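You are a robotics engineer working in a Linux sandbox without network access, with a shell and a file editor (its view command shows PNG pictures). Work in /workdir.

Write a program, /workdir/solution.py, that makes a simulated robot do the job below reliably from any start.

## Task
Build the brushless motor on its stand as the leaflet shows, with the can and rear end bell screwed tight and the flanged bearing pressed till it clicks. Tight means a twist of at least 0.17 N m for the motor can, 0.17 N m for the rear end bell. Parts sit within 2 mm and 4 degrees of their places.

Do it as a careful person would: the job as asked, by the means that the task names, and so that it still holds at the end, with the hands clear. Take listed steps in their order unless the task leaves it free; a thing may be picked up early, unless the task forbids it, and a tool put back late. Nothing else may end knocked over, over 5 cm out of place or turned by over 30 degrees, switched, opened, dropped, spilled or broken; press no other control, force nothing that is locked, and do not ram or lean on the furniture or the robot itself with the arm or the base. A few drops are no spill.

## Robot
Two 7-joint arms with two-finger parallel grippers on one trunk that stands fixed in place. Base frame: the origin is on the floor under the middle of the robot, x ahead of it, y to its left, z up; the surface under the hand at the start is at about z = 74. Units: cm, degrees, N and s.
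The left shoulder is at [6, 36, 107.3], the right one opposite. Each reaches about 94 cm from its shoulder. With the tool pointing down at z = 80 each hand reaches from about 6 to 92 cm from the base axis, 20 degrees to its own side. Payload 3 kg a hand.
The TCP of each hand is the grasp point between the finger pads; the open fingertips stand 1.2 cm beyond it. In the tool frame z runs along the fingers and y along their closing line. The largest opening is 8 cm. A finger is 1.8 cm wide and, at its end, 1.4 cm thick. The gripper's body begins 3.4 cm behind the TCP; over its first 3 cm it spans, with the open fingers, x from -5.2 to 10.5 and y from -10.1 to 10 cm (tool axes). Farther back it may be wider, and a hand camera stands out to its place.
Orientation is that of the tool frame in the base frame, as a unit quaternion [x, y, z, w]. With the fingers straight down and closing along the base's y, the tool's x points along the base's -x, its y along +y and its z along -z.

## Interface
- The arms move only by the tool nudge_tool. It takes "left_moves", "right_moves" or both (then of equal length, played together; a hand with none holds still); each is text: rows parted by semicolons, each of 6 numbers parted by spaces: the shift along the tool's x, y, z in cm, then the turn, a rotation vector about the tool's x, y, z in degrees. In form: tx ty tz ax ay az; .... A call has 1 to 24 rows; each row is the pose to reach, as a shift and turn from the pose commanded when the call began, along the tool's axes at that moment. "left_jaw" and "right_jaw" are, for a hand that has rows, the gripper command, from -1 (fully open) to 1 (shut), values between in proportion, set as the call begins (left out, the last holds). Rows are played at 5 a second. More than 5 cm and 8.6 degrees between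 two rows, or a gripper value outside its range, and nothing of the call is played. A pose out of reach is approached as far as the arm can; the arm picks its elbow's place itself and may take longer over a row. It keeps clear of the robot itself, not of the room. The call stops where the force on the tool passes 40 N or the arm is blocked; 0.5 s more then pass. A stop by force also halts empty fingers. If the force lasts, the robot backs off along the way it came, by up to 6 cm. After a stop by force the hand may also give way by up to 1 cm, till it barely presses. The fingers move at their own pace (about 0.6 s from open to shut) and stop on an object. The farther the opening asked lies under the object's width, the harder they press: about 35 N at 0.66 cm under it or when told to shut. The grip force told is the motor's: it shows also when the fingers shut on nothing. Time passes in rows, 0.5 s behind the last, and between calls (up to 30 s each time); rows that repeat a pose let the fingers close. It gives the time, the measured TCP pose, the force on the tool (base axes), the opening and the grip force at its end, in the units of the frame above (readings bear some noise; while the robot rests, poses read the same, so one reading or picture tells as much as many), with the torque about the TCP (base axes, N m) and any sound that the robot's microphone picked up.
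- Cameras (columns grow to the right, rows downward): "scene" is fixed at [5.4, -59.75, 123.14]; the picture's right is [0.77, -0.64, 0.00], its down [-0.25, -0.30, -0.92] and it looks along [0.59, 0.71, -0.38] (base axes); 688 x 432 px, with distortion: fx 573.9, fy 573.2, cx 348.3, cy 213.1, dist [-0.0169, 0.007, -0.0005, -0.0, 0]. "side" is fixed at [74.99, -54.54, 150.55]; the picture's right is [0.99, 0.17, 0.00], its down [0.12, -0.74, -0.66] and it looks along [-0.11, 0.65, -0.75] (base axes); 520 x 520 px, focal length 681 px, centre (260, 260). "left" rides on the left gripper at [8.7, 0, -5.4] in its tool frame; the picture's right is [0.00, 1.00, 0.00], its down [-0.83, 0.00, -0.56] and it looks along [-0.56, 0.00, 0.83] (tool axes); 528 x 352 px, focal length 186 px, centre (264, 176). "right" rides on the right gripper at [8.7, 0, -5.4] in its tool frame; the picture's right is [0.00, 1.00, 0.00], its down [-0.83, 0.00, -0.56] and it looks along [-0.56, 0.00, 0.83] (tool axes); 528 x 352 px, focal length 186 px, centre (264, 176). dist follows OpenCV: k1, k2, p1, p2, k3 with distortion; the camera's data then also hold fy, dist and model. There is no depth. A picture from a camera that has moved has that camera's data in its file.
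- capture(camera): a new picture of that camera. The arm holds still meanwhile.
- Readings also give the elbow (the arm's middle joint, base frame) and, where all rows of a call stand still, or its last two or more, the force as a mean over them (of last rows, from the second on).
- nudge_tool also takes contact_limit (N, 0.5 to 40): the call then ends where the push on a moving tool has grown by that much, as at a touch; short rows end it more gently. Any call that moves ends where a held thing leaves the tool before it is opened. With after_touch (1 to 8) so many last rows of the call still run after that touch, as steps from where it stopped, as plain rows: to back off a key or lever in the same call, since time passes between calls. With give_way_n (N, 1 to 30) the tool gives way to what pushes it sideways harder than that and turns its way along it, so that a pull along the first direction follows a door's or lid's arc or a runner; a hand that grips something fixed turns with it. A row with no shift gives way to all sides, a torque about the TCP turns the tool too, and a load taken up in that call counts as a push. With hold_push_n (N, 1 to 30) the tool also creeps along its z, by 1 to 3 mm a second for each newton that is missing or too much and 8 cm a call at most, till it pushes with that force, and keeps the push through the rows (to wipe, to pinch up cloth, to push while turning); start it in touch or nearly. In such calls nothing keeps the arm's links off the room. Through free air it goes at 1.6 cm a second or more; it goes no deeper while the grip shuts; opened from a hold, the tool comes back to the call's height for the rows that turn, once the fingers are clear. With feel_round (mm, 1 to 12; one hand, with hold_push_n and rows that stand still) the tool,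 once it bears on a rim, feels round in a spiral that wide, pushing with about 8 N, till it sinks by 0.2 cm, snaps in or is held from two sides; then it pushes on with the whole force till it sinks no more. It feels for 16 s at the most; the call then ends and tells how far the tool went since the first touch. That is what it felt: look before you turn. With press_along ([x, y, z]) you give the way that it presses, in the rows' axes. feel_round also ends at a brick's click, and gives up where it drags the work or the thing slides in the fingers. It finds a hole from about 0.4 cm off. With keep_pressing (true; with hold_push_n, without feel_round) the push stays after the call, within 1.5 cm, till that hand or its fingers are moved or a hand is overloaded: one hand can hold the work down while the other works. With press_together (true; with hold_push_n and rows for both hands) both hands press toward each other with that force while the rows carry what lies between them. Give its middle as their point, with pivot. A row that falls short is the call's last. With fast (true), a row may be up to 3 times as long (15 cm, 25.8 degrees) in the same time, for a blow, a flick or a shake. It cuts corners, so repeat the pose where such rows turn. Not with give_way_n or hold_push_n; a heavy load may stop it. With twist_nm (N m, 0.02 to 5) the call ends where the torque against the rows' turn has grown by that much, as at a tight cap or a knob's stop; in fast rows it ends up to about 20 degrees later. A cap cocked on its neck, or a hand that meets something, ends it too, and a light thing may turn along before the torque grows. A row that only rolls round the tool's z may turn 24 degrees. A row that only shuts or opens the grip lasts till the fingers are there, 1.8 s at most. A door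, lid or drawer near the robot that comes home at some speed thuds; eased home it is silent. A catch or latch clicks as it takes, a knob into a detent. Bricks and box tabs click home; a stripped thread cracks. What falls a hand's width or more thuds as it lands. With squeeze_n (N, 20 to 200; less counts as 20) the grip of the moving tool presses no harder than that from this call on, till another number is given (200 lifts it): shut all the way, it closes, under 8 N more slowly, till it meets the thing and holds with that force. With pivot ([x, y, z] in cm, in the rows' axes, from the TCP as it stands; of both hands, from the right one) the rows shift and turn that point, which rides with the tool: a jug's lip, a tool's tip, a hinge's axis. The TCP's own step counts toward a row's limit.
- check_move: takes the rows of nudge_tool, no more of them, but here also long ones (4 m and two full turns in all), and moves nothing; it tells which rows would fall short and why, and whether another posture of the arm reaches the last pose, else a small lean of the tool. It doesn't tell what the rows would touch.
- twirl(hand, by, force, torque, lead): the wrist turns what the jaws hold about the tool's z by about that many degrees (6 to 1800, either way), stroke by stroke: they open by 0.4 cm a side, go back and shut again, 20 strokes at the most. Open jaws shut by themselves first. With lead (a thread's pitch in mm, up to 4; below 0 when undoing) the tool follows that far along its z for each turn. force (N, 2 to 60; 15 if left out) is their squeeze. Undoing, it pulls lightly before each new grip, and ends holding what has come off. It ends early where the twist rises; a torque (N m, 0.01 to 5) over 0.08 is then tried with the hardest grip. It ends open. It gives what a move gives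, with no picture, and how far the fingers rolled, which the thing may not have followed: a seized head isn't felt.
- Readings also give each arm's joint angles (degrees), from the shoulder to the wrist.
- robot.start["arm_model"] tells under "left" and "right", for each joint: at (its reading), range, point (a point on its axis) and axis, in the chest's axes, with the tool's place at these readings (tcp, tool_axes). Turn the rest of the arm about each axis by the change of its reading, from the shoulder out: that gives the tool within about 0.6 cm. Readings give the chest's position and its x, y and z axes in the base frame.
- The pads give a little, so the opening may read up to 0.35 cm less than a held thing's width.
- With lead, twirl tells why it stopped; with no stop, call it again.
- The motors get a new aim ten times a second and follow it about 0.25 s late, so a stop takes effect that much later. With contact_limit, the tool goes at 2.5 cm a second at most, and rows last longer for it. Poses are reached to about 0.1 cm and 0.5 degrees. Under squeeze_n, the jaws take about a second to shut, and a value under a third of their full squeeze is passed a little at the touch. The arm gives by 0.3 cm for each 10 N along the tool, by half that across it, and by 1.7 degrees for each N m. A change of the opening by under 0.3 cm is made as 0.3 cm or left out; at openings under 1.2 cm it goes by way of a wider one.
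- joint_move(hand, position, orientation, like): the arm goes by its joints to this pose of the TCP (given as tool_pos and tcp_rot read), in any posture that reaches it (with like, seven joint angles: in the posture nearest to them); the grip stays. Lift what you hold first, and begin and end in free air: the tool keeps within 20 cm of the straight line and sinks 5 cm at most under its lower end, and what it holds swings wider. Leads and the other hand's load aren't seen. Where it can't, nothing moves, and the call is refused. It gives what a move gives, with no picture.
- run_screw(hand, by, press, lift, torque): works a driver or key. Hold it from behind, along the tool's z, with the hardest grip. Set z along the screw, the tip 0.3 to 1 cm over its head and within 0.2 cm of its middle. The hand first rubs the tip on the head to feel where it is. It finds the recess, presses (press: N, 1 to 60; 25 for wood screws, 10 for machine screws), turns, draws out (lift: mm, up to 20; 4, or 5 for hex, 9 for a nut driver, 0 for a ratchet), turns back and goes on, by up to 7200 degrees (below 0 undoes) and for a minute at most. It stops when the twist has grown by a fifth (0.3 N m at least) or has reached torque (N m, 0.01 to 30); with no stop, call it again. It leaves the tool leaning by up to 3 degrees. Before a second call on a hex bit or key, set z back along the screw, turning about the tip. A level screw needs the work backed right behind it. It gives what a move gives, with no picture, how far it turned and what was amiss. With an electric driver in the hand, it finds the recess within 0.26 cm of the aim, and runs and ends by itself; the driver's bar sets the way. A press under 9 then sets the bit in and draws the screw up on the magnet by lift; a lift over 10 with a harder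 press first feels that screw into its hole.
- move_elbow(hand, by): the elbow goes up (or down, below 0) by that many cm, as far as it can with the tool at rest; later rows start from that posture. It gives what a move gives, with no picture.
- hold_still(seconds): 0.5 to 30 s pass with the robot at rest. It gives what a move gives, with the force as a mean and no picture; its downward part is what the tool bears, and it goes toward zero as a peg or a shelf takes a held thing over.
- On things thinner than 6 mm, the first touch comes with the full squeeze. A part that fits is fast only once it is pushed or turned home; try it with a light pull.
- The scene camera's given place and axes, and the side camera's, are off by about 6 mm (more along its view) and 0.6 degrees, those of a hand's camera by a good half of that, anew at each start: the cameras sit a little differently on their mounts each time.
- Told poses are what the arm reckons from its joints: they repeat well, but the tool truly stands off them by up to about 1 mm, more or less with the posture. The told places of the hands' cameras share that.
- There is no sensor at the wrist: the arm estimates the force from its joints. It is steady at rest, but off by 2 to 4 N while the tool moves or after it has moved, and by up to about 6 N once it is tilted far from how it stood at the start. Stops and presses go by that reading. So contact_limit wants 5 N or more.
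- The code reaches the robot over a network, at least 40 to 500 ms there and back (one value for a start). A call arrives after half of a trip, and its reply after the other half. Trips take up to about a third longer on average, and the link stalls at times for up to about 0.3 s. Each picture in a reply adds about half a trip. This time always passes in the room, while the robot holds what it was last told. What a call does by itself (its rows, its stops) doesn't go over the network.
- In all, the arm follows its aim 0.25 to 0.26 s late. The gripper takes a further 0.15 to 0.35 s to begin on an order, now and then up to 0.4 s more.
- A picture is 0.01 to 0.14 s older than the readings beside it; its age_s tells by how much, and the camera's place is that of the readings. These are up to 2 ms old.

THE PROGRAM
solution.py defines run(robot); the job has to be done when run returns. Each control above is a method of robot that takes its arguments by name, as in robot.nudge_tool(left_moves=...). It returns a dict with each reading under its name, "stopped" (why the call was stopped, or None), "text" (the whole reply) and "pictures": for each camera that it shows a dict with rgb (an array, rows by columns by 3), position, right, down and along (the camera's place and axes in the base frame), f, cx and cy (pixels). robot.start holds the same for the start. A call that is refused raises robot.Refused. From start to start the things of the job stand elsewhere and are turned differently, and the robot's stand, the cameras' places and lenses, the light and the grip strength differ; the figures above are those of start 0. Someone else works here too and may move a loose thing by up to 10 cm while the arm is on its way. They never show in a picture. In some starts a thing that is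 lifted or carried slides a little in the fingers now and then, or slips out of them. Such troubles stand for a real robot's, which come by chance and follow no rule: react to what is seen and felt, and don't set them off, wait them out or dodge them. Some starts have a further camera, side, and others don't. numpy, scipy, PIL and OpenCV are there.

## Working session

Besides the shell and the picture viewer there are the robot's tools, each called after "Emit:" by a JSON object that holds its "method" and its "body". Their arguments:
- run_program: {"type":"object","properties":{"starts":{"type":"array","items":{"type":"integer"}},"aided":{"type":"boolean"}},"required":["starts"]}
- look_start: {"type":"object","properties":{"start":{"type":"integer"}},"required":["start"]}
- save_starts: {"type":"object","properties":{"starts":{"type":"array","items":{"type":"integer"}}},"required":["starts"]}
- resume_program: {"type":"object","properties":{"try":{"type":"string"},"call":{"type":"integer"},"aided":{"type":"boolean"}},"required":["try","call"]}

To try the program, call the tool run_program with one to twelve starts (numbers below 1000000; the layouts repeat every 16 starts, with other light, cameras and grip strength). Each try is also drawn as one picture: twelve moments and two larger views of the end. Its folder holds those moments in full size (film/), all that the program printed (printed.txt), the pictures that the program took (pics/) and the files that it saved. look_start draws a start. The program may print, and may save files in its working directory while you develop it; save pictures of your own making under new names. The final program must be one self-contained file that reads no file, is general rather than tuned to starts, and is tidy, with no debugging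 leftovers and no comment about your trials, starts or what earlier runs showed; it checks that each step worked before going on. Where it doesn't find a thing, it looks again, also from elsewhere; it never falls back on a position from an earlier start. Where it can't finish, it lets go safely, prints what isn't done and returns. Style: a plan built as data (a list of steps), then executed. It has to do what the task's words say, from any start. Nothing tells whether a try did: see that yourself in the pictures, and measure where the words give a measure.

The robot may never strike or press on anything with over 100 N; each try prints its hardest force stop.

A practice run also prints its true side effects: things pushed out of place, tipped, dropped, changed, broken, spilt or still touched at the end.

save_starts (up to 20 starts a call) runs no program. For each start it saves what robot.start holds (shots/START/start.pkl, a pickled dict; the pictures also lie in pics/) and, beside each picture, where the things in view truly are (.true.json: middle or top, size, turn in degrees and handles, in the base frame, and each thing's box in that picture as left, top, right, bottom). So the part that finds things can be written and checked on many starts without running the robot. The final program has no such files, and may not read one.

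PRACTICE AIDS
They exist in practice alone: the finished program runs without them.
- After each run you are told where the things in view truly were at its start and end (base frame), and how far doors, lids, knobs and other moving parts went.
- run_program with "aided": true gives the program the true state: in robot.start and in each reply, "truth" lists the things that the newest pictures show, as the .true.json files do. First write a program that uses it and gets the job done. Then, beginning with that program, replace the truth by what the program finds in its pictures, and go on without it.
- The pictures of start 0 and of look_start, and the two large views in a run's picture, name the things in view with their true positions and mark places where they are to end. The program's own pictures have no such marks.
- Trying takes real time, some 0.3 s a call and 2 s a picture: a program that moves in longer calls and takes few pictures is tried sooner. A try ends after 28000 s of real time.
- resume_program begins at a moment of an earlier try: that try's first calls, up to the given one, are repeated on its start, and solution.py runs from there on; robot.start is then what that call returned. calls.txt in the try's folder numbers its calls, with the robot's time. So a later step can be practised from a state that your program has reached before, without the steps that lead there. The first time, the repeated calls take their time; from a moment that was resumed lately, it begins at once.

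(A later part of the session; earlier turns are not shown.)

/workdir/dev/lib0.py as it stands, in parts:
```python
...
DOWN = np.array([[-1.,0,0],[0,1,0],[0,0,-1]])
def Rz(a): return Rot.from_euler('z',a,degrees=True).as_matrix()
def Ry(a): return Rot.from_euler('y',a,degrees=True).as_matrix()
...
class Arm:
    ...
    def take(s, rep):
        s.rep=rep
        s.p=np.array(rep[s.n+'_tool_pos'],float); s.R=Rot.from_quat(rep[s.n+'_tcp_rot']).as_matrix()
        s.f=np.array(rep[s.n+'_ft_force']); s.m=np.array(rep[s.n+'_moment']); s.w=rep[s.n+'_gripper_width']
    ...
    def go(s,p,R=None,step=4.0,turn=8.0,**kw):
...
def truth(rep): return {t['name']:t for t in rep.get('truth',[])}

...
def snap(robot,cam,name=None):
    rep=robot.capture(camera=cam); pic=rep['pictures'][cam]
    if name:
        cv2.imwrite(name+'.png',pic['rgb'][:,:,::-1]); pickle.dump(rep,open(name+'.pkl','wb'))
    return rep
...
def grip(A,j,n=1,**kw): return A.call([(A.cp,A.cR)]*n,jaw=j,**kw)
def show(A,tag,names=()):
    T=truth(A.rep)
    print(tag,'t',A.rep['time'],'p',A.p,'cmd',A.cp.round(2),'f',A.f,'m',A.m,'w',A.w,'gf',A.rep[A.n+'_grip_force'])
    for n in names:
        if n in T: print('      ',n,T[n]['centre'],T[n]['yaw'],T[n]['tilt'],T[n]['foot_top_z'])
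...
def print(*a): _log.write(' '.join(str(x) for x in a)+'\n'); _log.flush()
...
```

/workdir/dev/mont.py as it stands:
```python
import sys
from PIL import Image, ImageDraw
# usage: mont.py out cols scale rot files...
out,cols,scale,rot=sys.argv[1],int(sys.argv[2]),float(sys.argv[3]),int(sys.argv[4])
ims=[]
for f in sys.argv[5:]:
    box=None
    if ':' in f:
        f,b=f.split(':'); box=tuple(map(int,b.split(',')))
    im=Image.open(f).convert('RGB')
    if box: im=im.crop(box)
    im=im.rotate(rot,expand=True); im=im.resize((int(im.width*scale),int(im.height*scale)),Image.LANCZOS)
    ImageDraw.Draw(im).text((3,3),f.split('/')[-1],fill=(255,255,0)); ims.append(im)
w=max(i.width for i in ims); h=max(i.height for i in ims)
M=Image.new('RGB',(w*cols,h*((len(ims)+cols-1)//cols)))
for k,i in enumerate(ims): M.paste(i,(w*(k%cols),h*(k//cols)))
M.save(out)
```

Emit:
{"method": "resume_program", "body": {"try": "011_start1", "call": 259, "aided": true}}

```text
start 1: the program ran to its end; ended at 530 s after 25 calls; force stops 0; side effects: none; picture: runs/012_start1/film.png
truly, at the start (base frame, cm): motor stand middle [58.1, 0.6, 76.7], turned 95.0 degrees; front end bell middle [48.9, 14.2, 75.6], turned 177.0 degrees; large bearing middle [54.9, 10.7, 75.7], turned -89.0 degrees; rotor middle [45.5, 3.1, 79.8], turned -89.0 degrees; stator middle [39.0, -12.6, 77.2], turned 52.0 degrees; sensor board middle [55.5, -23.3, 75.9], turned -89.0 degrees; motor can middle [60.4, -15.4, 77.3], turned -1.0 degrees; rear end bell middle [38.7, -21.2, 75.7], turned -127.0 degrees; flanged bearing middle [46.0, -23.4, 75.7], turned -89.0 degrees; blue parts board middle [47.7, -6.4, 75.6], turned -89.0 degrees; motor leaflet middle [79.5, -11.4,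 87.3], turned -91.0 degrees
truly, at the end (base frame, cm): motor stand middle [58.1, 0.6, 76.7], turned 93.0 degrees; front end bell middle [58.1, 0.6, 78.8], turned 91.0 degrees; rotor middle [58.1, 0.6, 81.6], turned -95.0 degrees; stator middle [58.1, 0.6, 82.0], turned 46.0 degrees; sensor board middle [58.1, 0.6, 85.5], turned -94.0 degrees; motor can middle [58.1, 0.6, 82.1], turned 138.0 degrees; rear end bell middle [58.1, 0.6, 85.5], turned -98.0 degrees; flanged bearing middle [58.1, 0.6, 86.5], turned -88.0 degrees; blue parts board middle [47.7, -6.4, 75.6], turned -89.0 degrees; motor leaflet middle [79.5, -11.4, 87.3], turned -91.0 degrees
```

```bash
cd /workdir; P=$(ls -d runs/* | tail -1); echo $P; cat $P/log.txt | cut -c1-170; tail -1 $P/calls.txt; cat > dev/e10.py <<'EOF'
def run(robot):
    L=Arm(robot,'left'); R=Arm(robot,'right')
    T=truth(robot.start); N=('motor stand','blue parts board')
    L.go([45,40,105])
    S=np.array(T['motor stand']['centre']); sy=T['motor stand']['yaw']
    R.go([S[0],S[1],88],Rz(sy)@DOWN,jaw=-1); snap(robot,'right','s0')
    R.go([S[0],S[1],77.9]); rep=robot.hold_still(seconds=1); R.take(rep); show(R,'at',N)
    grip(R,1,squeeze_n=70); show(R,'gripped',N)
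    R.go(R.cp+[0,0,3]); rep=robot.hold_still(seconds=1); R.take(rep); show(R,'lifted',N); snap(robot,'right','s1')
    R.go(R.cp+[0,0,2]); R.go([57,-3,R.cp[2]],Rz(0)@DOWN); R.go([57,-3,78.3]);  R.go(R.cp-[0,0,1],step=0.25,contact_limit=8); show(R,'down',N)
    grip(R,-1); R.go(R.cp+[0,0,8])
    # stator from both ends
    C=np.array(T['stator']['centre'])
    R.go([70,-8,92]);
    for k,(yaw,d) in enumerate(((0,0),(60,0),(-50,0))):
        R.go([C[0]-5,C[1],88],Rz(yaw)@DOWN); snap(robot,'right','t%d'%k)
    R.go([C[0]-4,C[1]+5,85],Rz(0)@DOWN); snap(robot,'right','t3')
    R.go([C[0]-4,C[1]-5,85],Rz(0)@DOWN); snap(robot,'right','t4')
    R.go([C[0]-4,C[1],83],Rz(0)@DOWN); snap(robot,'right','t5')
    R.go([60,-20,95])
EOF
cat dev/lib0.py dev/e10.py > solution.py
```

```text
runs/012_start1
above t 514.9 p [57.99  0.62 88.33] cmd [57.98  0.61 88.41] f [ 2.9 -1.5 -1.9] m [ 0.01  0.25 -0.1 ] w 0.0 gf 7.8
       flanged bearing [58.1, 0.6, 86.6] -88.0 0 [86.2, 86.9]
       rotor [58.1, 0.6, 81.6] -95.0 0 [76.6, 86.6]
       motor stand [58.1, 0.5, 76.7] 93.0 0 [74.8, 78.6]
88.31 88.24 [ 0.9 -1.7 -0.6] flanged b -88.0 86.2/0 rotor -95.0 76.6/0 motor sta 93.0 74.8/0
88.21 88.21 [ 1.4 -1.2  4.1] flanged b -88.0 86.2/0 rotor -95.0 76.6/0 motor sta 93.0 74.8/0
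88.11 88.21 [ 1.7 -1.   3.3] flanged b -88.0 86.2/0 rotor -95.0 76.6/0 motor sta 93.0 74.8/0
88.01 88.2 [ 1.2 -1.3  5.3] flanged b -88.0 86.2/0 rotor -95.0 76.6/0 motor sta 93.0 74.8/0
87.91 88.2 [ 0.4 -1.8  7.1] flanged b -88.0 86.2/0 rotor -95.0 76.6/0 motor sta 93.0 74.8/0
87.81 88.2 [-0.2 -2.3  9. ] flanged b -88.0 86.2/0 rotor -95.0 76.6/0 motor sta 93.0 74.8/0
87.71 88.19 [-0.8 -2.8 11. ] flanged b -88.0 86.2/0 rotor -95.0 76.6/0 motor sta 93.0 74.8/0
87.61 88.17 [-1.4 -3.3 12.8] flanged b -88.0 86.2/0 rotor -95.0 76.6/0 motor sta 93.0 74.8/0
87.51 88.17 [-1.1 -1.9 13.8] flanged b -88.0 86.2/0 rotor -95.0 76.6/0 motor sta 93.0 74.8/0
87.41 88.16 [-1.9 -1.8 14.1] flanged b -88.0 86.2/0 rotor -95.0 76.6/0 motor sta 93.0 74.8/0
87.31 88.16 [-2.1 -1.7 15.7] flanged b -88.0 86.2/0 rotor -95.0 76.6/0 motor sta 93.0 74.8/0
87.21 88.15 [-2.7 -2.1 17.7] flanged b -88.0 86.2/0 rotor -95.0 76.6/0 motor sta 93.0 74.8/0
   > heard: snap
87.11 88.08 [-3.8 -3.9 16.5] flanged b -88.0 86.1/0 rotor -95.0 76.6/0 motor sta 93.0 74.8/0
SHORT [57.98  0.61 87.01] [58.06  0.69 88.07] 
88.07 88.07 [-3.8 -4.2 18.8] flanged b -88.0 86.1/0 rotor -95.0 76.6/0 motor sta 93.0 74.8/0
87.97 88.07 [-4.3 -4.6 20.8] flanged b -88.0 86.1/0 rotor -95.0 76.6/0 motor sta 93.0 74.8/0
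87.87 88.07 [-4.7 -4.9 22.6] flanged b -88.0 86.1/0 rotor -95.0 76.6/0 motor sta 93.0 74.8/0
SHORT [58.06  0.69 91.87] [58.03  0.61 90.73] 
up t 528.5 p [58.03  0.61 90.73] cmd [58.03  0.61 90.73] f [ 1.3 -1.9 -1.9] m [ 0.17  0.11 -0.11] w 7.98 gf 0.2
       flanged bearing [58.1, 0.6, 86.5] -88.0 0 [86.1, 86.8]
       rotor [58.1, 0.6, 81.6] -95.0 0 [76.6, 86.6]
       motor stand [58.1, 0.6, 76.7] 93.0 0 [74.8, 78.6]
284 530.3 s capture
```

Emit:
{"method": "run_program", "body": {"starts": [6], "aided": true}}

```text
start 6: the program ran to its end; ended at 41 s after 29 calls; force stops 1, the hardest at 44 N; side effects: none; picture: runs/013_start6/film.png
truly, at the start (base frame, cm): motor stand middle [66.6, -1.3, 76.7], turned 11.0 degrees; front end bell middle [57.0, -7.5, 75.6], turned -176.0 degrees; large bearing middle [74.0, 14.8, 75.7], turned -90.0 degrees; rotor middle [64.4, 7.4, 79.8], turned -90.0 degrees; stator middle [82.7, -7.8, 76.0], turned 89.0 degrees; sensor board middle [73.7, -19.2, 75.9], turned -90.0 degrees; motor can middle [56.8, 4.9, 77.3], turned -83.0 degrees; rear end bell middle [60.7, 15.7, 75.7], turned -35.0 degrees; flanged bearing middle [64.2, -19.1, 75.7], turned -90.0 degrees; blue parts board middle [66.3, -2.1, 75.6], turned -90.0 degrees
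truly, at the end (base frame, cm): motor stand middle [66.6, -1.3, 76.7], turned 11.0 degrees; front end bell middle [57.1, -10.6, 75.6], turned -170.0 degrees; large bearing middle [74.0, 14.8, 75.7], turned -90.0 degrees; rotor middle [64.4, 7.4, 79.8], turned -90.0 degrees; stator middle [82.7, -7.8, 76.0], turned 89.0 degrees; sensor board middle [73.7, -19.2, 75.9], turned -90.0 degrees; motor can middle [56.5, 7.0, 77.3], turned 98.0 degrees; rear end bell middle [60.7, 15.7, 75.7], turned -35.0 degrees; flanged bearing middle [64.2, -19.1, 75.7], turned -90.0 degrees; blue parts board middle [66.3, -2.1, 75.6], turned -90.0 degrees; motor leaflet middle [95.5, -8.7, 87.3], turned -93.0 degrees
```

```bash
cd /workdir; Q=$(ls -d runs/* | tail -2 | head -1); P=$(ls -d runs/* | tail -1); echo $P; cat $P/log.txt | cut -c1-170;  python3 dev/mont.py v/a.png 3 1.2 0 $Q/i0.png $Q/i1.png $P/s1.png $P/t{0,2,5}.png
```

```text
runs/013_start6
   > stops so far: 1, the hardest at 44 N | stopped in row 3 (right hand): the force on the tool passed its limit at 44 N (the readings are from after the stop); the comm
at t 8.7 p [67.23 -0.64 80.72] cmd [67.11 -0.48 80.67] f [-0.2  0.7  2.7] m [0.1  0.06 0.07] w 8.0 gf 0.1
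       motor stand [66.6, -1.3, 76.7] 11.0 0 [74.8, 78.6]
       blue parts board [66.3, -2.1, 75.6] -90.0 0 [74.0, 77.2]
   > stops so far: 1, the hardest at 44 N
gripped t 10.4 p [67.26 -0.63 80.7 ] cmd [67.11 -0.48 80.67] f [-1.3  0.2  3.2] m [ 0.13  0.04 -0.02] w 0.0 gf 24.2
       motor stand [66.6, -1.3, 76.7] 11.0 0 [74.8, 78.6]
       blue parts board [66.3, -2.1, 75.6] -90.0 0 [74.0, 77.2]
   > stops so far: 1, the hardest at 44 N
lifted t 13.4 p [67.24 -0.64 83.64] cmd [67.11 -0.48 83.67] f [-0.9  0.5 -0.9] m [-0.02 -0.02  0.16] w 0.0 gf 23.9
       motor stand [66.6, -1.3, 76.7] 11.0 0 [74.8, 78.6]
       blue parts board [66.3, -2.1, 75.6] -90.0 0 [74.0, 77.2]
   > stops so far: 1, the hardest at 44 N
   > stops so far: 1, the hardest at 44 N
   > stops so far: 1, the hardest at 44 N
   > stops so far: 1, the hardest at 44 N
down t 19.1 p [57.1  -3.15 77.32] cmd [57.  -3.  77.3] f [-0.9 -0.2  0.6] m [-0.08 -0.04  0.14] w 0.0 gf 24.1
       motor stand [66.6, -1.3, 76.7] 11.0 0 [74.8, 78.6]
       blue parts board [66.3, -2.1, 75.6] -90.0 0 [74.0, 77.2]
   > stops so far: 1, the hardest at 44 N
   > stops so far: 1, the hardest at 44 N
   > stops so far: 1, the hardest at 44 N
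   > stops so far: 1, the hardest at 44 N
   > stops so far: 1, the hardest at 44 N
   > stops so far: 1, the hardest at 44 N
   > stops so far: 1, the hardest at 44 N
   > stops so far: 1, the hardest at 44 N
   > stops so far: 1, the hardest at 44 N
   > stops so far: 1, the hardest at 44 N
```

View /workdir/v/a.png

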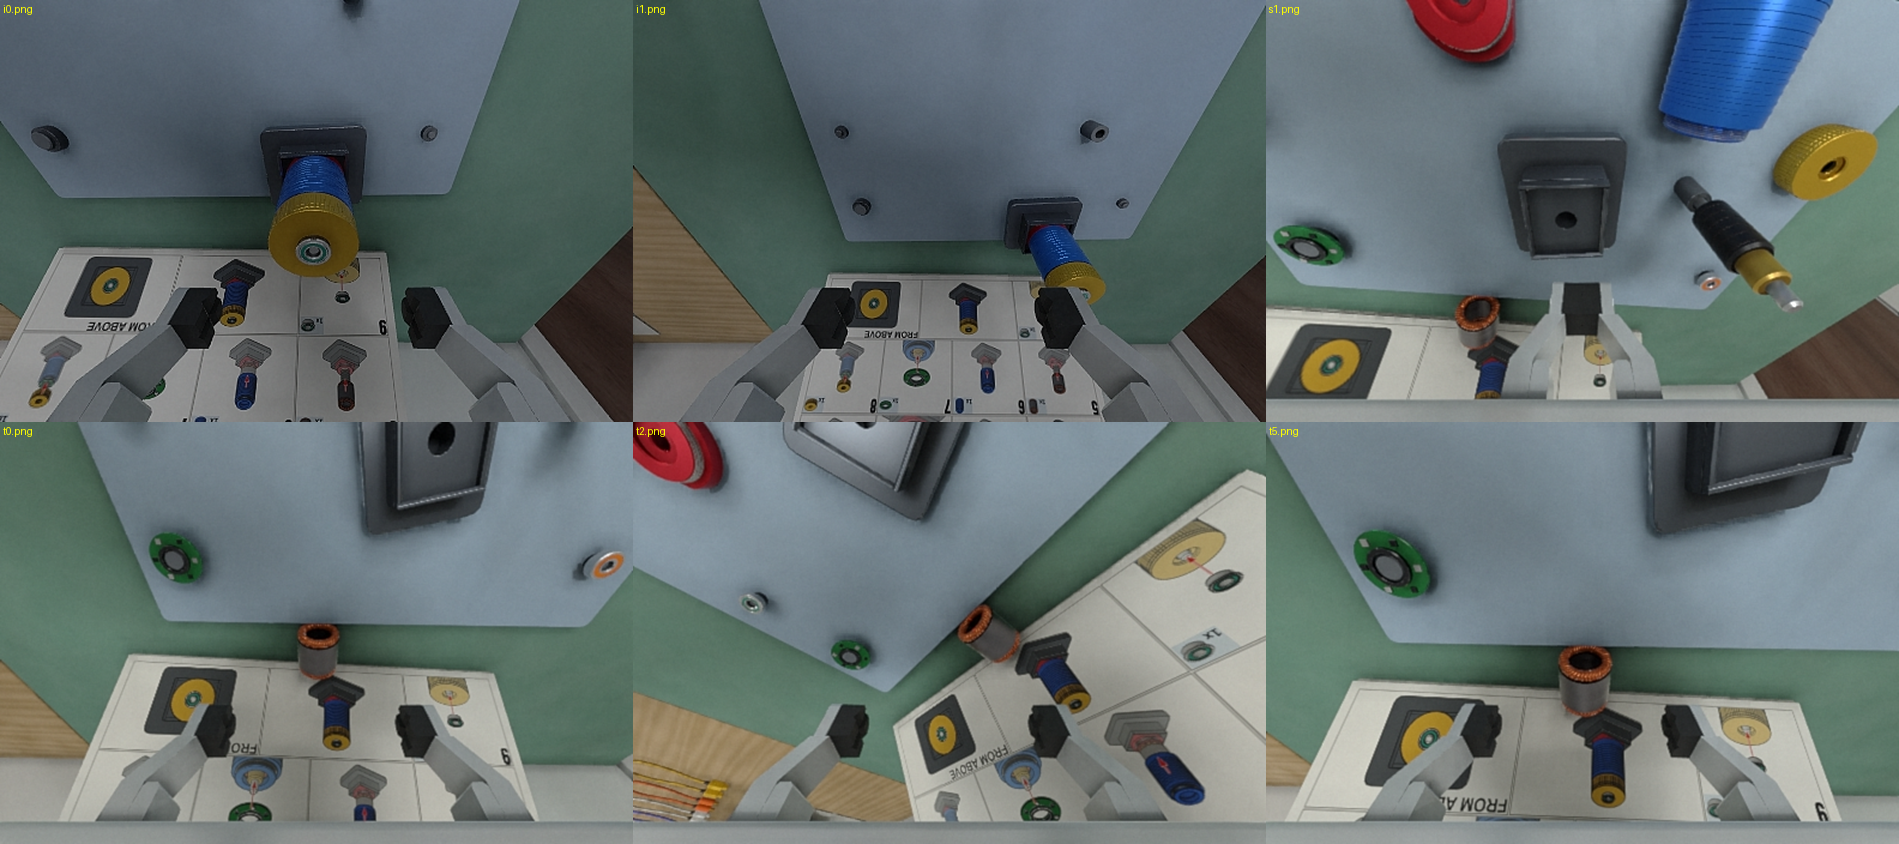

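```bash
cd /workdir; cat > dev/e10.py <<'EOF'
def run(robot):
    L=Arm(robot,'left'); R=Arm(robot,'right')
    T=truth(robot.start); N=('motor stand',)
    R.go([45,-40,105])
    S=np.array(T['motor stand']['centre']); sy=T['motor stand']['yaw']
    L.go([S[0],S[1],92],Rz(sy)@DOWN,jaw=-1); L.go([S[0],S[1],84]); snap(robot,'left','s0')
    L.go([S[0],S[1],77.9],contact_limit=8); rep=robot.hold_still(seconds=1); L.take(rep); show(L,'at',N)
    grip(L,1,squeeze_n=70); show(L,'gripped',N)
    L.go(L.cp+[0,0,2]); rep=robot.hold_still(seconds=1); L.take(rep); show(L,'lifted',N); snap(robot,'left','s1')
    L.go([72,14,L.cp[2]],contact_limit=10); L.go(L.cp-[0,0,2.5],step=0.25,contact_limit=10); show(L,'down',N)
    grip(L,-1); L.go([72,14,92])
    C=np.array(T['stator']['centre'])
    L.go([C[0],C[1],92],DOWN)
    for k,(dx,dy,z) in enumerate(((7,0,80),(2,0,80),(2,5,80))):
        L.go([C[0]+dx,C[1]+dy,z+4]); L.go([C[0]+dx,C[1]+dy,z],contact_limit=8); snap(robot,'left','t%d'%k); L.go(L.cp+[0,0,4])
    L.go([60,30,100])
    for k,(yaw,p) in enumerate(((0,[55,-8,97]),(90,[55,-8,97]),(-60,[55,-8,97]))):
        R.go(p,Rz(yaw)@DOWN); snap(robot,'scene','h%d'%k); snap(robot,'side','g%d'%k); pickle.dump(R.rep,open('r%d.pkl'%k,'wb'))
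EOF
cat dev/lib0.py dev/e10.py > solution.py
```

```text
(no output)
```

Emit:
{"method": "run_program", "body": {"starts": [10], "aided": true}}

```text
start 10: the program ran to its end; ended at 56 s after 37 calls; force stops 0; side effects: none; picture: runs/014_start10/film.png
truly, at the start (base frame, cm): motor stand middle [73.2, 5.1, 76.7], turned -30.0 degrees; front end bell middle [57.6, 29.6, 75.6], turned 176.0 degrees; large bearing middle [75.4, 30.3, 75.7], turned -97.0 degrees; rotor middle [65.1, 24.0, 79.8], turned -97.0 degrees; stator middle [68.9, 39.9, 76.0], turned -1.0 degrees; sensor board middle [71.3, -3.4, 75.9], turned -97.0 degrees; motor can middle [80.5, 23.1, 77.3], turned -175.0 degrees; rear end bell middle [60.9, 8.7, 75.7], turned -79.0 degrees; flanged bearing middle [61.9, -2.3, 75.7], turned -97.0 degrees; blue parts board middle [65.9, 14.3, 75.6], turned -97.0 degrees; motor leaflet middle [96.2, 14.1, 87.3], turned -93.0 degrees
truly, at the end (base frame, cm): motor stand middle [72.0, 14.0, 76.7], turned -30.0 degrees; front end bell middle [57.6, 29.6, 75.6], turned 176.0 degrees; large bearing middle [75.4, 30.3, 75.7], turned -97.0 degrees; rotor middle [65.1, 24.0, 79.8], turned -97.0 degrees; stator middle [68.9, 39.9, 76.0], turned -1.0 degrees; sensor board middle [71.3, -3.4, 75.9], turned -97.0 degrees; motor can middle [80.5, 23.1, 77.3], turned -175.0 degrees; rear end bell middle [60.9, 8.7, 75.7], turned -79.0 degrees; flanged bearing middle [61.9, -2.3, 75.7], turned -97.0 degrees; blue parts board middle [65.9, 14.3, 75.6], turned -97.0 degrees; motor leaflet middle [96.2, 14.1, 87.3], turned -93.0 degrees
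```

```bash
cd /workdir; P=$(ls -d runs/* | tail -1); echo $P; cat $P/log.txt | cut -c1-170;  python3 dev/mont.py v/a.png 3 2.2 0 $P/t0.png:144,0,384,200 $P/t1.png:144,60,384,260 $P/t2.png:44,60,284,260
```

```text
runs/014_start10
at t 11.3 p [73.2   5.09 77.92] cmd [73.2  5.1 77.9] f [0.6 2.4 1.2] m [-0.27  0.19  0.05] w 8.0 gf 0.0
       motor stand [73.2, 5.1, 76.7] -30.0 0 [74.8, 78.6]
gripped t 13.0 p [73.2   5.07 77.92] cmd [73.2  5.1 77.9] f [0.6 2.6 0.8] m [-0.32  0.04 -0.01] w 5.0 gf 33.0
       motor stand [73.2, 5.1, 76.7] -30.0 0 [74.8, 78.6]
lifted t 15.8 p [73.17  5.09 79.85] cmd [73.2  5.1 79.9] f [-0.1  1.2 -8.6] m [-0.17  0.05 -0.07] w 5.0 gf 33.1
       motor stand [73.2, 5.1, 78.6] -30.0 0 [76.7, 80.5]
   > stopped in row 10 (left hand): TOUCH; 
down t 23.3 p [72.03 13.95 77.91] cmd [72.03 13.95 77.91] f [-0.7  1.2 -6.8] m [-0.25  0.05  0.03] w 5.0 gf 32.9
       motor stand [72.0, 14.0, 76.7] -30.0 0 [74.8, 78.6]
```

View /workdir/v/a.png

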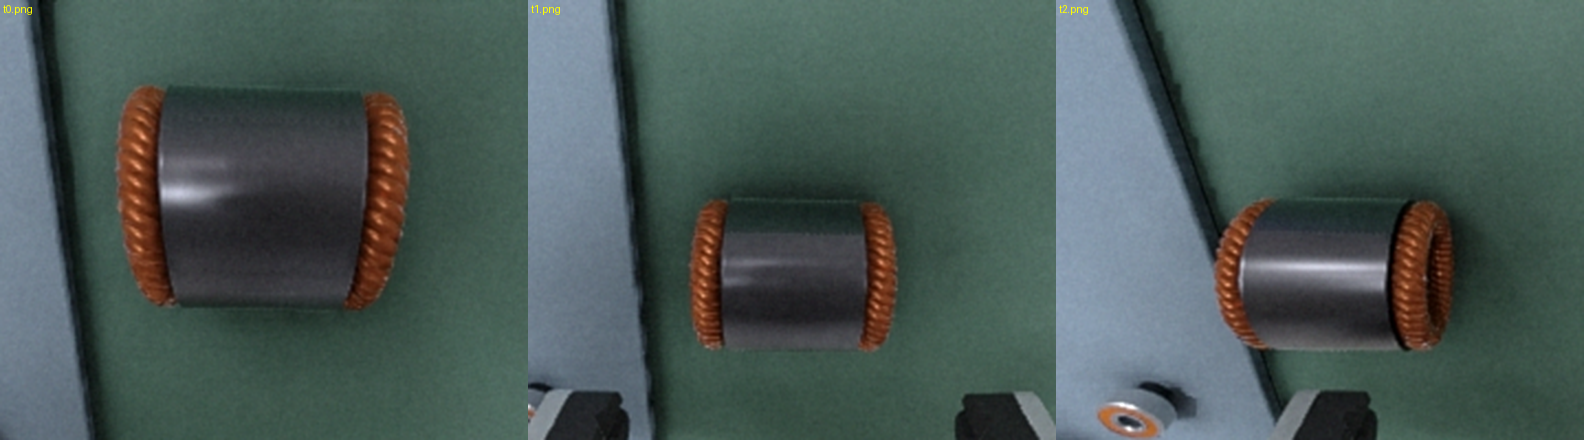

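```bash
cd /workdir; cat > dev/hand_overlay.py <<'EOF'
import pickle,numpy as np,cv2,itertools
from scipy.spatial.transform import Rotation as Rot
P='runs/014_start10/'
B=[((-.9,4,-1),(.9,5.4,1.2)),((-.9,-5.4,-1),(.9,-4,1.2)),((-1.05,4,-3.4),(1.05,6.7,-1)),((-2.2,-10.2,-6),(2.2,10.2,-3.4)),((-3.2,-10.4,-10),(3.2,10.4,-6)),((-5.3,-2.3,-9.5),(-2.5,2.3,-4.5)),((7.7,-1.3,-8.2),(11.2,1.3,-4.7)),((2.5,-.7,-11),(8.5,.7,-6.5))]
ims=[]
for k in range(3):
    r=pickle.load(open(P+'r%d.pkl'%k,'rb')); p=np.array(r['right_tool_pos']); R=Rot.from_quat(r['right_tcp_rot']).as_matrix()
    for c,n in (('scene','h'),('side','g')):
        pic=pickle.load(open(P+'%s%d.pkl'%(n,k),'rb'))['pictures'][c]
        Rc=np.stack([pic['right'],pic['down'],pic['along']],1)
        def pr(X):
            q=(p+np.array(X)@R.T-pic['position'])@Rc; return np.array([pic['cx'],pic['cy']])+pic['f']*q[...,:2]/q[...,2:]
        c0=pr([0,0,-9]); h=pic['f']/np.linalg.norm(p-pic['position'])*17
        s=560/(2*h); M=np.array([[s,0,280-s*c0[0]],[0,s,280-s*c0[1]]])
        im=cv2.warpAffine(pic['rgb'],M,(560,560),flags=cv2.INTER_CUBIC)
        for lo,hi in B:
            V=np.array(list(itertools.product(*zip(lo,hi)))); U=(pr(V)-c0)*s+280
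            for i in range(8):
                for b in (1,2,4):
                    if not i&b: cv2.line(im,tuple(U[i].astype(int)),tuple(U[i|b].astype(int)),(255,0,255),1,cv2.LINE_AA)
        ims.append(im)
cv2.imwrite('v/a.png',np.vstack([np.hstack(ims[0::2]),np.hstack(ims[1::2])])[:,:,::-1])
EOF
python3 dev/hand_overlay.py; python3 -c "
import pickle
for s in range(16):
    d=pickle.load(open(f'/workdir/shots/{s}/start.pkl','rb')); print(s,d['left_tool_pos'],d['right_tool_pos'],d['left_tcp_rot'],d['chest position'],d['pictures']['left']['f'],d['pictures']['right']['f'],d['pictures']['left']['rgb'].shape, d['arm_model']['left']['point'][0])
"
```

```text
0 [64.9, 20.07, 102.37] [55.19, -20.34, 105.12] [0.0, 1.0, 0.0, 0.0] [0.0, -0.01, 107.29] 186.3 186.3 (352, 528, 3) [6.0, 36.0, 0.0]
1 [55.57, 15.62, 102.28] [52.31, -33.58, 100.51] [0.0, 1.0, 0.0, 0.0] [-0.01, -0.01, 107.31] 186.3 186.3 (352, 528, 3) [6.0, 36.0, 0.0]
2 [46.86, 24.91, 103.66] [54.78, -13.96, 109.33] [-0.001, 1.0, 0.0, -0.001] [-0.01, 0.0, 107.31] 186.3 186.3 (352, 528, 3) [6.0, 36.0, 0.0]
3 [51.5, 25.42, 99.57] [61.19, -20.02, 100.46] [0.0, 1.0, 0.0, 0.0] [-0.0, 0.01, 107.3] 186.3 186.3 (352, 528, 3) [6.0, 36.0, 0.0]
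4 [57.12, 37.39, 106.08] [57.55, -16.83, 106.95] [0.001, 1.0, 0.001, 0.0] [-0.01, 0.0, 107.29] 186.3 186.3 (352, 528, 3) [6.0, 36.0, 0.0]
5 [54.79, 36.39, 109.78] [52.89, -17.17, 106.95] [0.0, 1.0, 0.0, 0.0] [-0.0, 0.01, 107.3] 186.3 186.3 (352, 528, 3) [6.0, 36.0, 0.0]
6 [66.69, 19.59, 103.87] [50.86, -17.44, 102.87] [0.0, 1.0, 0.0, -0.001] [0.0, -0.0, 107.29] 186.3 186.3 (352, 528, 3) [6.0, 36.0, 0.0]
7 [52.44, 26.17, 105.33] [51.22, -24.86, 105.34] [0.0, 1.0, 0.0, 0.0] [-0.01, -0.02, 107.3] 186.3 186.3 (352, 528, 3) [6.0, 36.0, 0.0]
8 [55.39, 27.64, 99.39] [58.72, -18.04, 102.28] [0.0, 1.0, 0.0, 0.0] [-0.0, 0.02, 107.31] 186.3 186.3 (352, 528, 3) [6.0, 36.0, 0.0]
9 [52.36, 19.21, 101.96] [54.45, -20.86, 109.74] [-0.001, 1.0, 0.0, 0.0] [-0.0, -0.0, 107.31] 186.3 186.3 (352, 528, 3) [6.0, 36.0, 0.0]
10 [48.51, 33.19, 100.87] [66.71, -14.29, 101.51] [0.0, 1.0, 0.0, 0.001] [-0.02, 0.01, 107.29] 186.3 186.3 (352, 528, 3) [6.0, 36.0, 0.0]
11 [50.64, 11.98, 101.19] [55.12, -31.17, 106.81] [0.0, 1.0, 0.0, 0.0] [-0.01, 0.0, 107.29] 186.3 186.3 (352, 528, 3) [6.0, 36.0, 0.0]
12 [45.9, 26.1, 108.39] [64.3, -15.93, 107.75] [0.0, 1.0, 0.0, 0.0] [-0.0, -0.0, 107.31] 186.3 186.3 (352, 528, 3) [6.0, 36.0, 0.0]
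13 [39.92, 33.86, 102.6] [48.13, -6.22, 100.17] [0.001, 1.0, 0.0, -0.001] [0.0, -0.0, 107.31] 186.3 186.3 (352, 528, 3) [6.0, 36.0, 0.0]
14 [57.72, 32.36, 108.46] [65.49, -12.79, 105.42] [-0.001, 1.0, 0.0, -0.001] [0.0, -0.0, 107.28] 186.3 186.3 (352, 528, 3) [6.0, 36.0, 0.0]
15 [54.58, 27.75, 102.59] [56.58, -23.82, 99.42] [0.0, 1.0, 0.0, 0.0] [0.02, 0.01, 107.32] 186.3 186.3 (352, 528, 3) [6.0, 36.0, 0.0]
```

View /workdir/v/a.png

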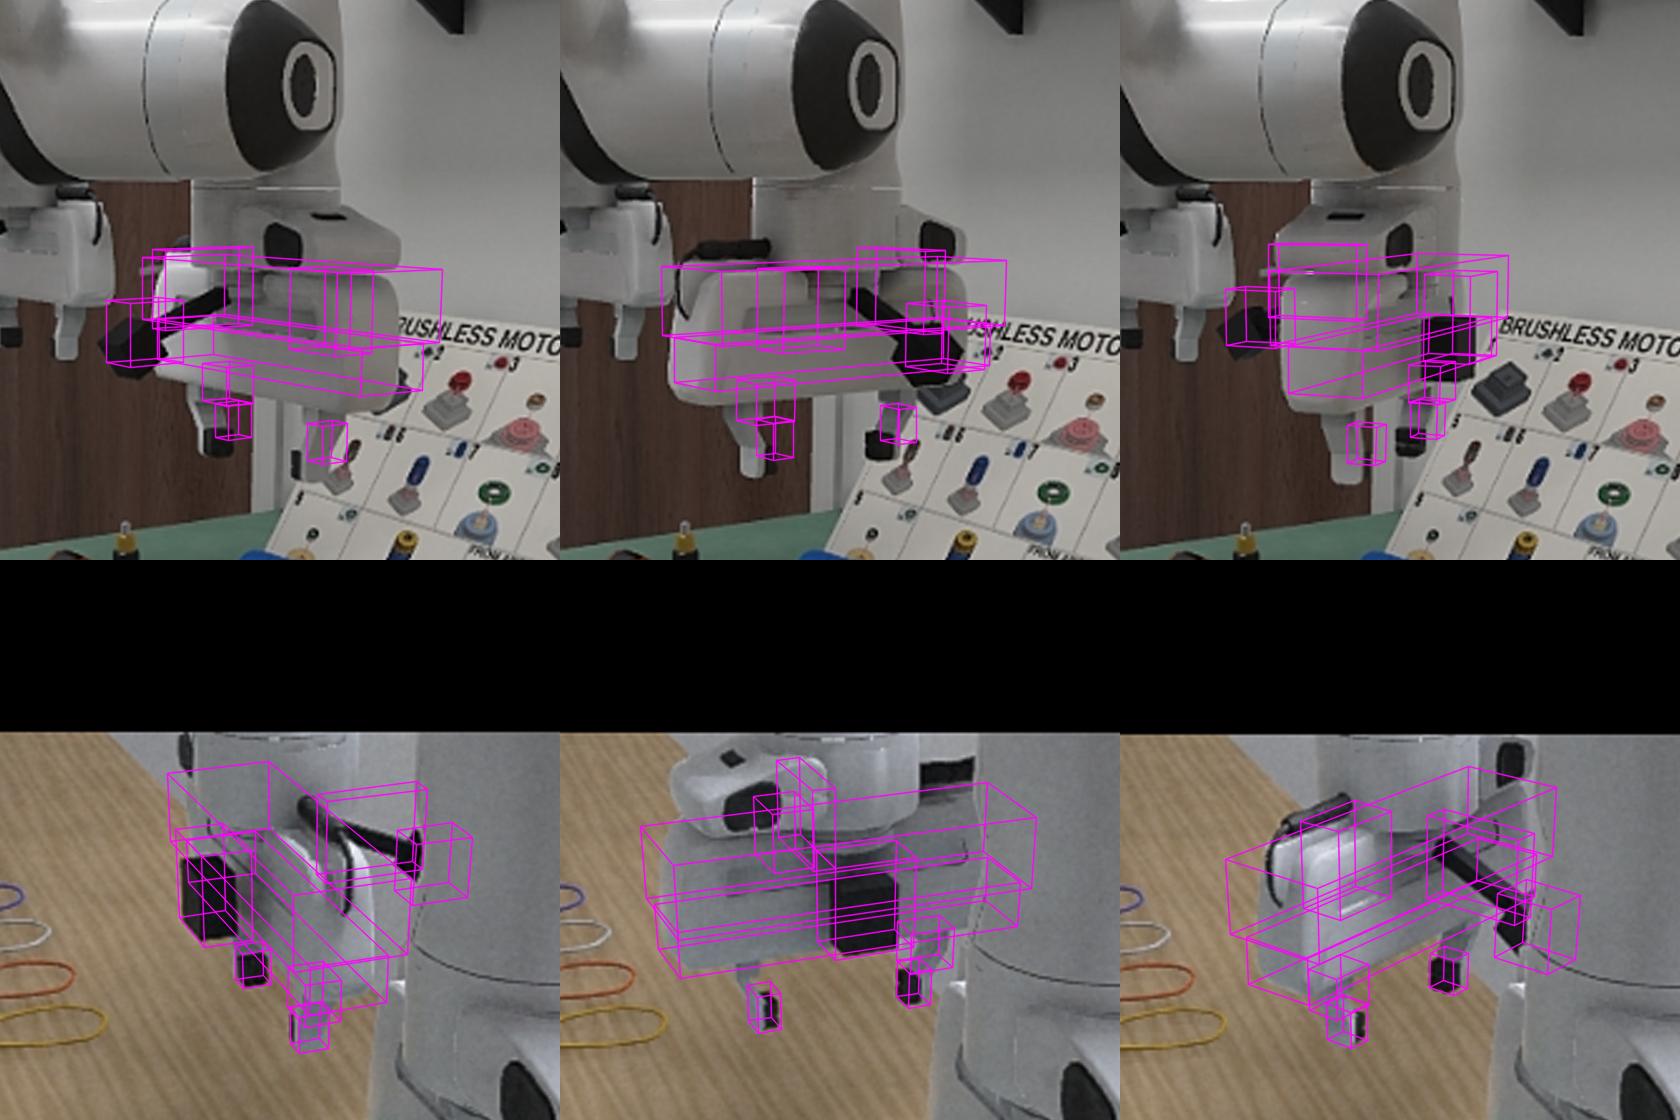

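```bash
cd /workdir; cat > dev/e11.py <<'EOF'
def goy(A,p,yaw,lean=0):
    y0=getattr(A,'yaw',0)
    while abs(yaw-y0)>150:
        y0+=np.sign(yaw-y0)*90; A.go(A.cp,Rz(y0)@DOWN,turn=8)
    A.go(p,Rz(yaw)@Ry(lean)@DOWN); A.yaw=yaw
def run(robot):
    L=Arm(robot,'left'); R=Arm(robot,'right')
    T=truth(robot.start); out=[]
    def shot(A,tag):
        rep=robot.capture(camera=A.n)
        out.append(dict(tag=tag,hand=A.n,pic=rep['pictures'][A.n],truth=rep['truth'],read={k:v for k,v in A.rep.items() if k not in('pictures','truth','text')}))
    b=np.array(T['blue parts board']['centre'])
    L.go([40,40,105]); R.go([40,-40,105])
    for A,s in ((L,1),(R,-1)):
        goy(A,[50,s*15,104],0,20); shot(A,'over')
        goy(A,[b[0]-4,b[1]+s*11,92],0); shot(A,'A')
        goy(A,[b[0]+2,b[1]+s*18,92],s*85); shot(A,'D')
        goy(A,[b[0],b[1]+s*14,92],-s*90); shot(A,'B')
        goy(A,[b[0]+1,b[1]+s*11,92],-s*170); shot(A,'C')
        if CAL:
            c=T['large bearing' if s>0 else 'sensor board']['centre']
            A.go([c[0],c[1],92])
            for yaw in (-170,-85,0,85):
                goy(A,[c[0],c[1],83.5],s*yaw); shot(A,'cal')
            goy(A,[c[0],c[1],88],0,25); shot(A,'cal')
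            goy(A,[c[0]+3,c[1],88],0,-20); shot(A,'cal')
            goy(A,[c[0],c[1],92],0)
        goy(A,[40,s*40,105],0)
    pickle.dump(dict(start={k:v for k,v in robot.start.items() if k!='pictures'},views=out),open('data.pkl','wb'))
EOF
(cat dev/lib0.py; echo CAL=True; cat dev/e11.py) > solution.py
```

```text
(no output)
```

Emit:
{"method": "run_program", "body": {"starts": [0,1,6,9], "aided": true}}

```text
start 0: the program ran to its end; ended at 78 s after 54 calls; force stops 0; side effects: none; picture: runs/015_start0/film.png
truly, at the start (base frame, cm): motor stand middle [48.2, -5.6, 76.7], turned 50.0 degrees; front end bell middle [60.2, 5.3, 75.6], turned 7.0 degrees; large bearing middle [66.7, 21.6, 75.7], turned -88.0 degrees; rotor middle [57.5, 13.8, 79.8], turned -88.0 degrees; stator middle [67.4, 3.9, 77.2], turned -51.0 degrees; sensor board middle [67.7, -12.4, 75.9], turned -88.0 degrees; motor can middle [78.6, -16.0, 76.5], turned 14.0 degrees; rear end bell middle [74.8, 16.0, 75.4], turned 122.0 degrees; flanged bearing middle [58.2, -12.6, 75.7], turned -88.0 degrees; blue parts board middle [59.7, 4.4, 75.6], turned -88.0 degrees; motor leaflet middle [91.6, -6.0, 87.3], turned -94.0 degrees
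truly, at the end (base frame, cm): motor stand middle [48.2, -5.6, 76.7], turned 50.0 degrees; front end bell middle [60.2, 5.3, 75.6], turned 7.0 degrees; large bearing middle [66.7, 21.6, 75.7], turned -88.0 degrees; rotor middle [57.5, 13.8, 79.8], turned -88.0 degrees; stator middle [67.4, 3.9, 77.2], turned -51.0 degrees; sensor board middle [67.7, -12.4, 75.9], turned -88.0 degrees; motor can middle [78.6, -16.0, 76.5], turned 14.0 degrees; rear end bell middle [74.8, 16.0, 75.4], turned 122.0 degrees; flanged bearing middle [58.2, -12.6, 75.7], turned -88.0 degrees

start 1: the program ran to its end; ended at 72 s after 54 calls; force stops 0; side effects: none; picture: runs/015_start1/film.png
truly, at the start (base frame, cm): motor stand middle [58.1, 0.6, 76.7], turned 95.0 degrees; front end bell middle [48.9, 14.2, 75.6], turned 177.0 degrees; large bearing middle [54.9, 10.7, 75.7], turned -89.0 degrees; rotor middle [45.5, 3.1, 79.8], turned -89.0 degrees; stator middle [39.0, -12.6, 77.2], turned 52.0 degrees; sensor board middle [55.5, -23.3, 75.9], turned -89.0 degrees; motor can middle [60.4, -15.4, 77.3], turned -1.0 degrees; rear end bell middle [38.7, -21.2, 75.7], turned -127.0 degrees; flanged bearing middle [46.0, -23.4, 75.7], turned -89.0 degrees; blue parts board middle [47.7, -6.4, 75.6], turned -89.0 degrees; motor leaflet middle [79.5, -11.4, 87.3], turned -91.0 degrees
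truly, at the end (base frame, cm): motor stand middle [58.1, 0.6, 76.7], turned 95.0 degrees; front end bell middle [48.9, 14.2, 75.6], turned 177.0 degrees; large bearing middle [54.9, 10.7, 75.7], turned -89.0 degrees; rotor middle [45.5, 3.1, 79.8], turned -89.0 degrees; stator middle [39.0, -12.6, 77.2], turned 52.0 degrees; sensor board middle [55.5, -23.3, 75.9], turned -89.0 degrees; motor can middle [60.4, -15.4, 77.3], turned -1.0 degrees; rear end bell middle [38.7, -21.2, 75.7], turned -127.0 degrees; flanged bearing middle [46.0, -23.4, 75.7], turned -89.0 degrees

start 6: the program ran to its end; ended at 93 s after 54 calls; force stops 0; side effects: none; picture: runs/015_start6/film.png
truly, at the start (base frame, cm): motor stand middle [66.6, -1.3, 76.7], turned 11.0 degrees; front end bell middle [57.0, -7.5, 75.6], turned -176.0 degrees; large bearing middle [74.0, 14.8, 75.7], turned -90.0 degrees; rotor middle [64.4, 7.4, 79.8], turned -90.0 degrees; stator middle [82.7, -7.8, 76.0], turned 89.0 degrees; sensor board middle [73.7, -19.2, 75.9], turned -90.0 degrees; motor can middle [56.8, 4.9, 77.3], turned -83.0 degrees; rear end bell middle [60.7, 15.7, 75.7], turned -35.0 degrees; flanged bearing middle [64.2, -19.1, 75.7], turned -90.0 degrees; blue parts board middle [66.3, -2.1, 75.6], turned -90.0 degrees
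truly, at the end (base frame, cm): motor stand middle [66.6, -1.3, 76.7], turned 11.0 degrees; front end bell middle [57.0, -7.5, 75.6], turned -176.0 degrees; large bearing middle [74.0, 14.8, 75.7], turned -90.0 degrees; rotor middle [64.4, 7.4, 79.8], turned -90.0 degrees; stator middle [82.7, -7.8, 76.0], turned 89.0 degrees; sensor board middle [73.7, -19.2, 75.9], turned -90.0 degrees; motor can middle [56.8, 4.9, 77.3], turned -83.0 degrees; rear end bell middle [60.7, 15.7, 75.7], turned -35.0 degrees; flanged bearing middle [64.2, -19.1, 75.7], turned -90.0 degrees

start 9: the program ran to its end; ended at 82 s after 54 calls; force stops 0; side effects: none; picture: runs/015_start9/film.png
truly, at the start (base frame, cm): motor stand middle [46.7, -5.8, 76.7], turned 72.0 degrees; front end bell middle [74.2, 11.8, 75.6], turned -27.0 degrees; large bearing middle [69.0, 20.4, 75.7], turned -98.0 degrees; rotor middle [58.5, 14.4, 79.8], turned -98.0 degrees; stator middle [66.0, 12.6, 77.2], turned 78.0 degrees; sensor board middle [64.1, -13.2, 75.9], turned -98.0 degrees; motor can middle [73.7, 1.2, 77.1], turned -30.0 degrees; rear end bell middle [51.9, 9.3, 75.7], turned -4.0 degrees; flanged bearing middle [54.7, -11.8, 75.7], turned -98.0 degrees; blue parts board middle [59.1, 4.7, 75.6], turned -98.0 degrees; motor leaflet middle [89.5, 2.5, 87.3], turned -89.0 degrees
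truly, at the end (base frame, cm): motor stand middle [46.7, -5.8, 76.7], turned 72.0 degrees; front end bell middle [74.2, 11.8, 75.6], turned -27.0 degrees; large bearing middle [69.0, 20.4, 75.7], turned -98.0 degrees; rotor middle [58.5, 14.4, 79.8], turned -98.0 degrees; stator middle [66.0, 12.6, 77.2], turned 78.0 degrees; sensor board middle [64.1, -13.2, 75.9], turned -98.0 degrees; motor can middle [73.7, 1.2, 77.1], turned -30.0 degrees; rear end bell middle [51.9, 9.3, 75.7], turned -4.0 degrees; flanged bearing middle [54.7, -11.8, 75.7], turned -98.0 degrees
```

```bash
cd /workdir; cat runs/01[5-8]*/log.txt | cut -c1-200; (cat dev/lib0.py; echo CAL=False; cat dev/e11.py) > solution.py; ls runs
```

```text
002_start0
003_start1
004_start1
005_start1
006_start1
007_start1
008_start1
009_start1
010_start1
011_start1
012_start1
013_start6
014_start10
015_start0
015_start1
015_start6
015_start9
```

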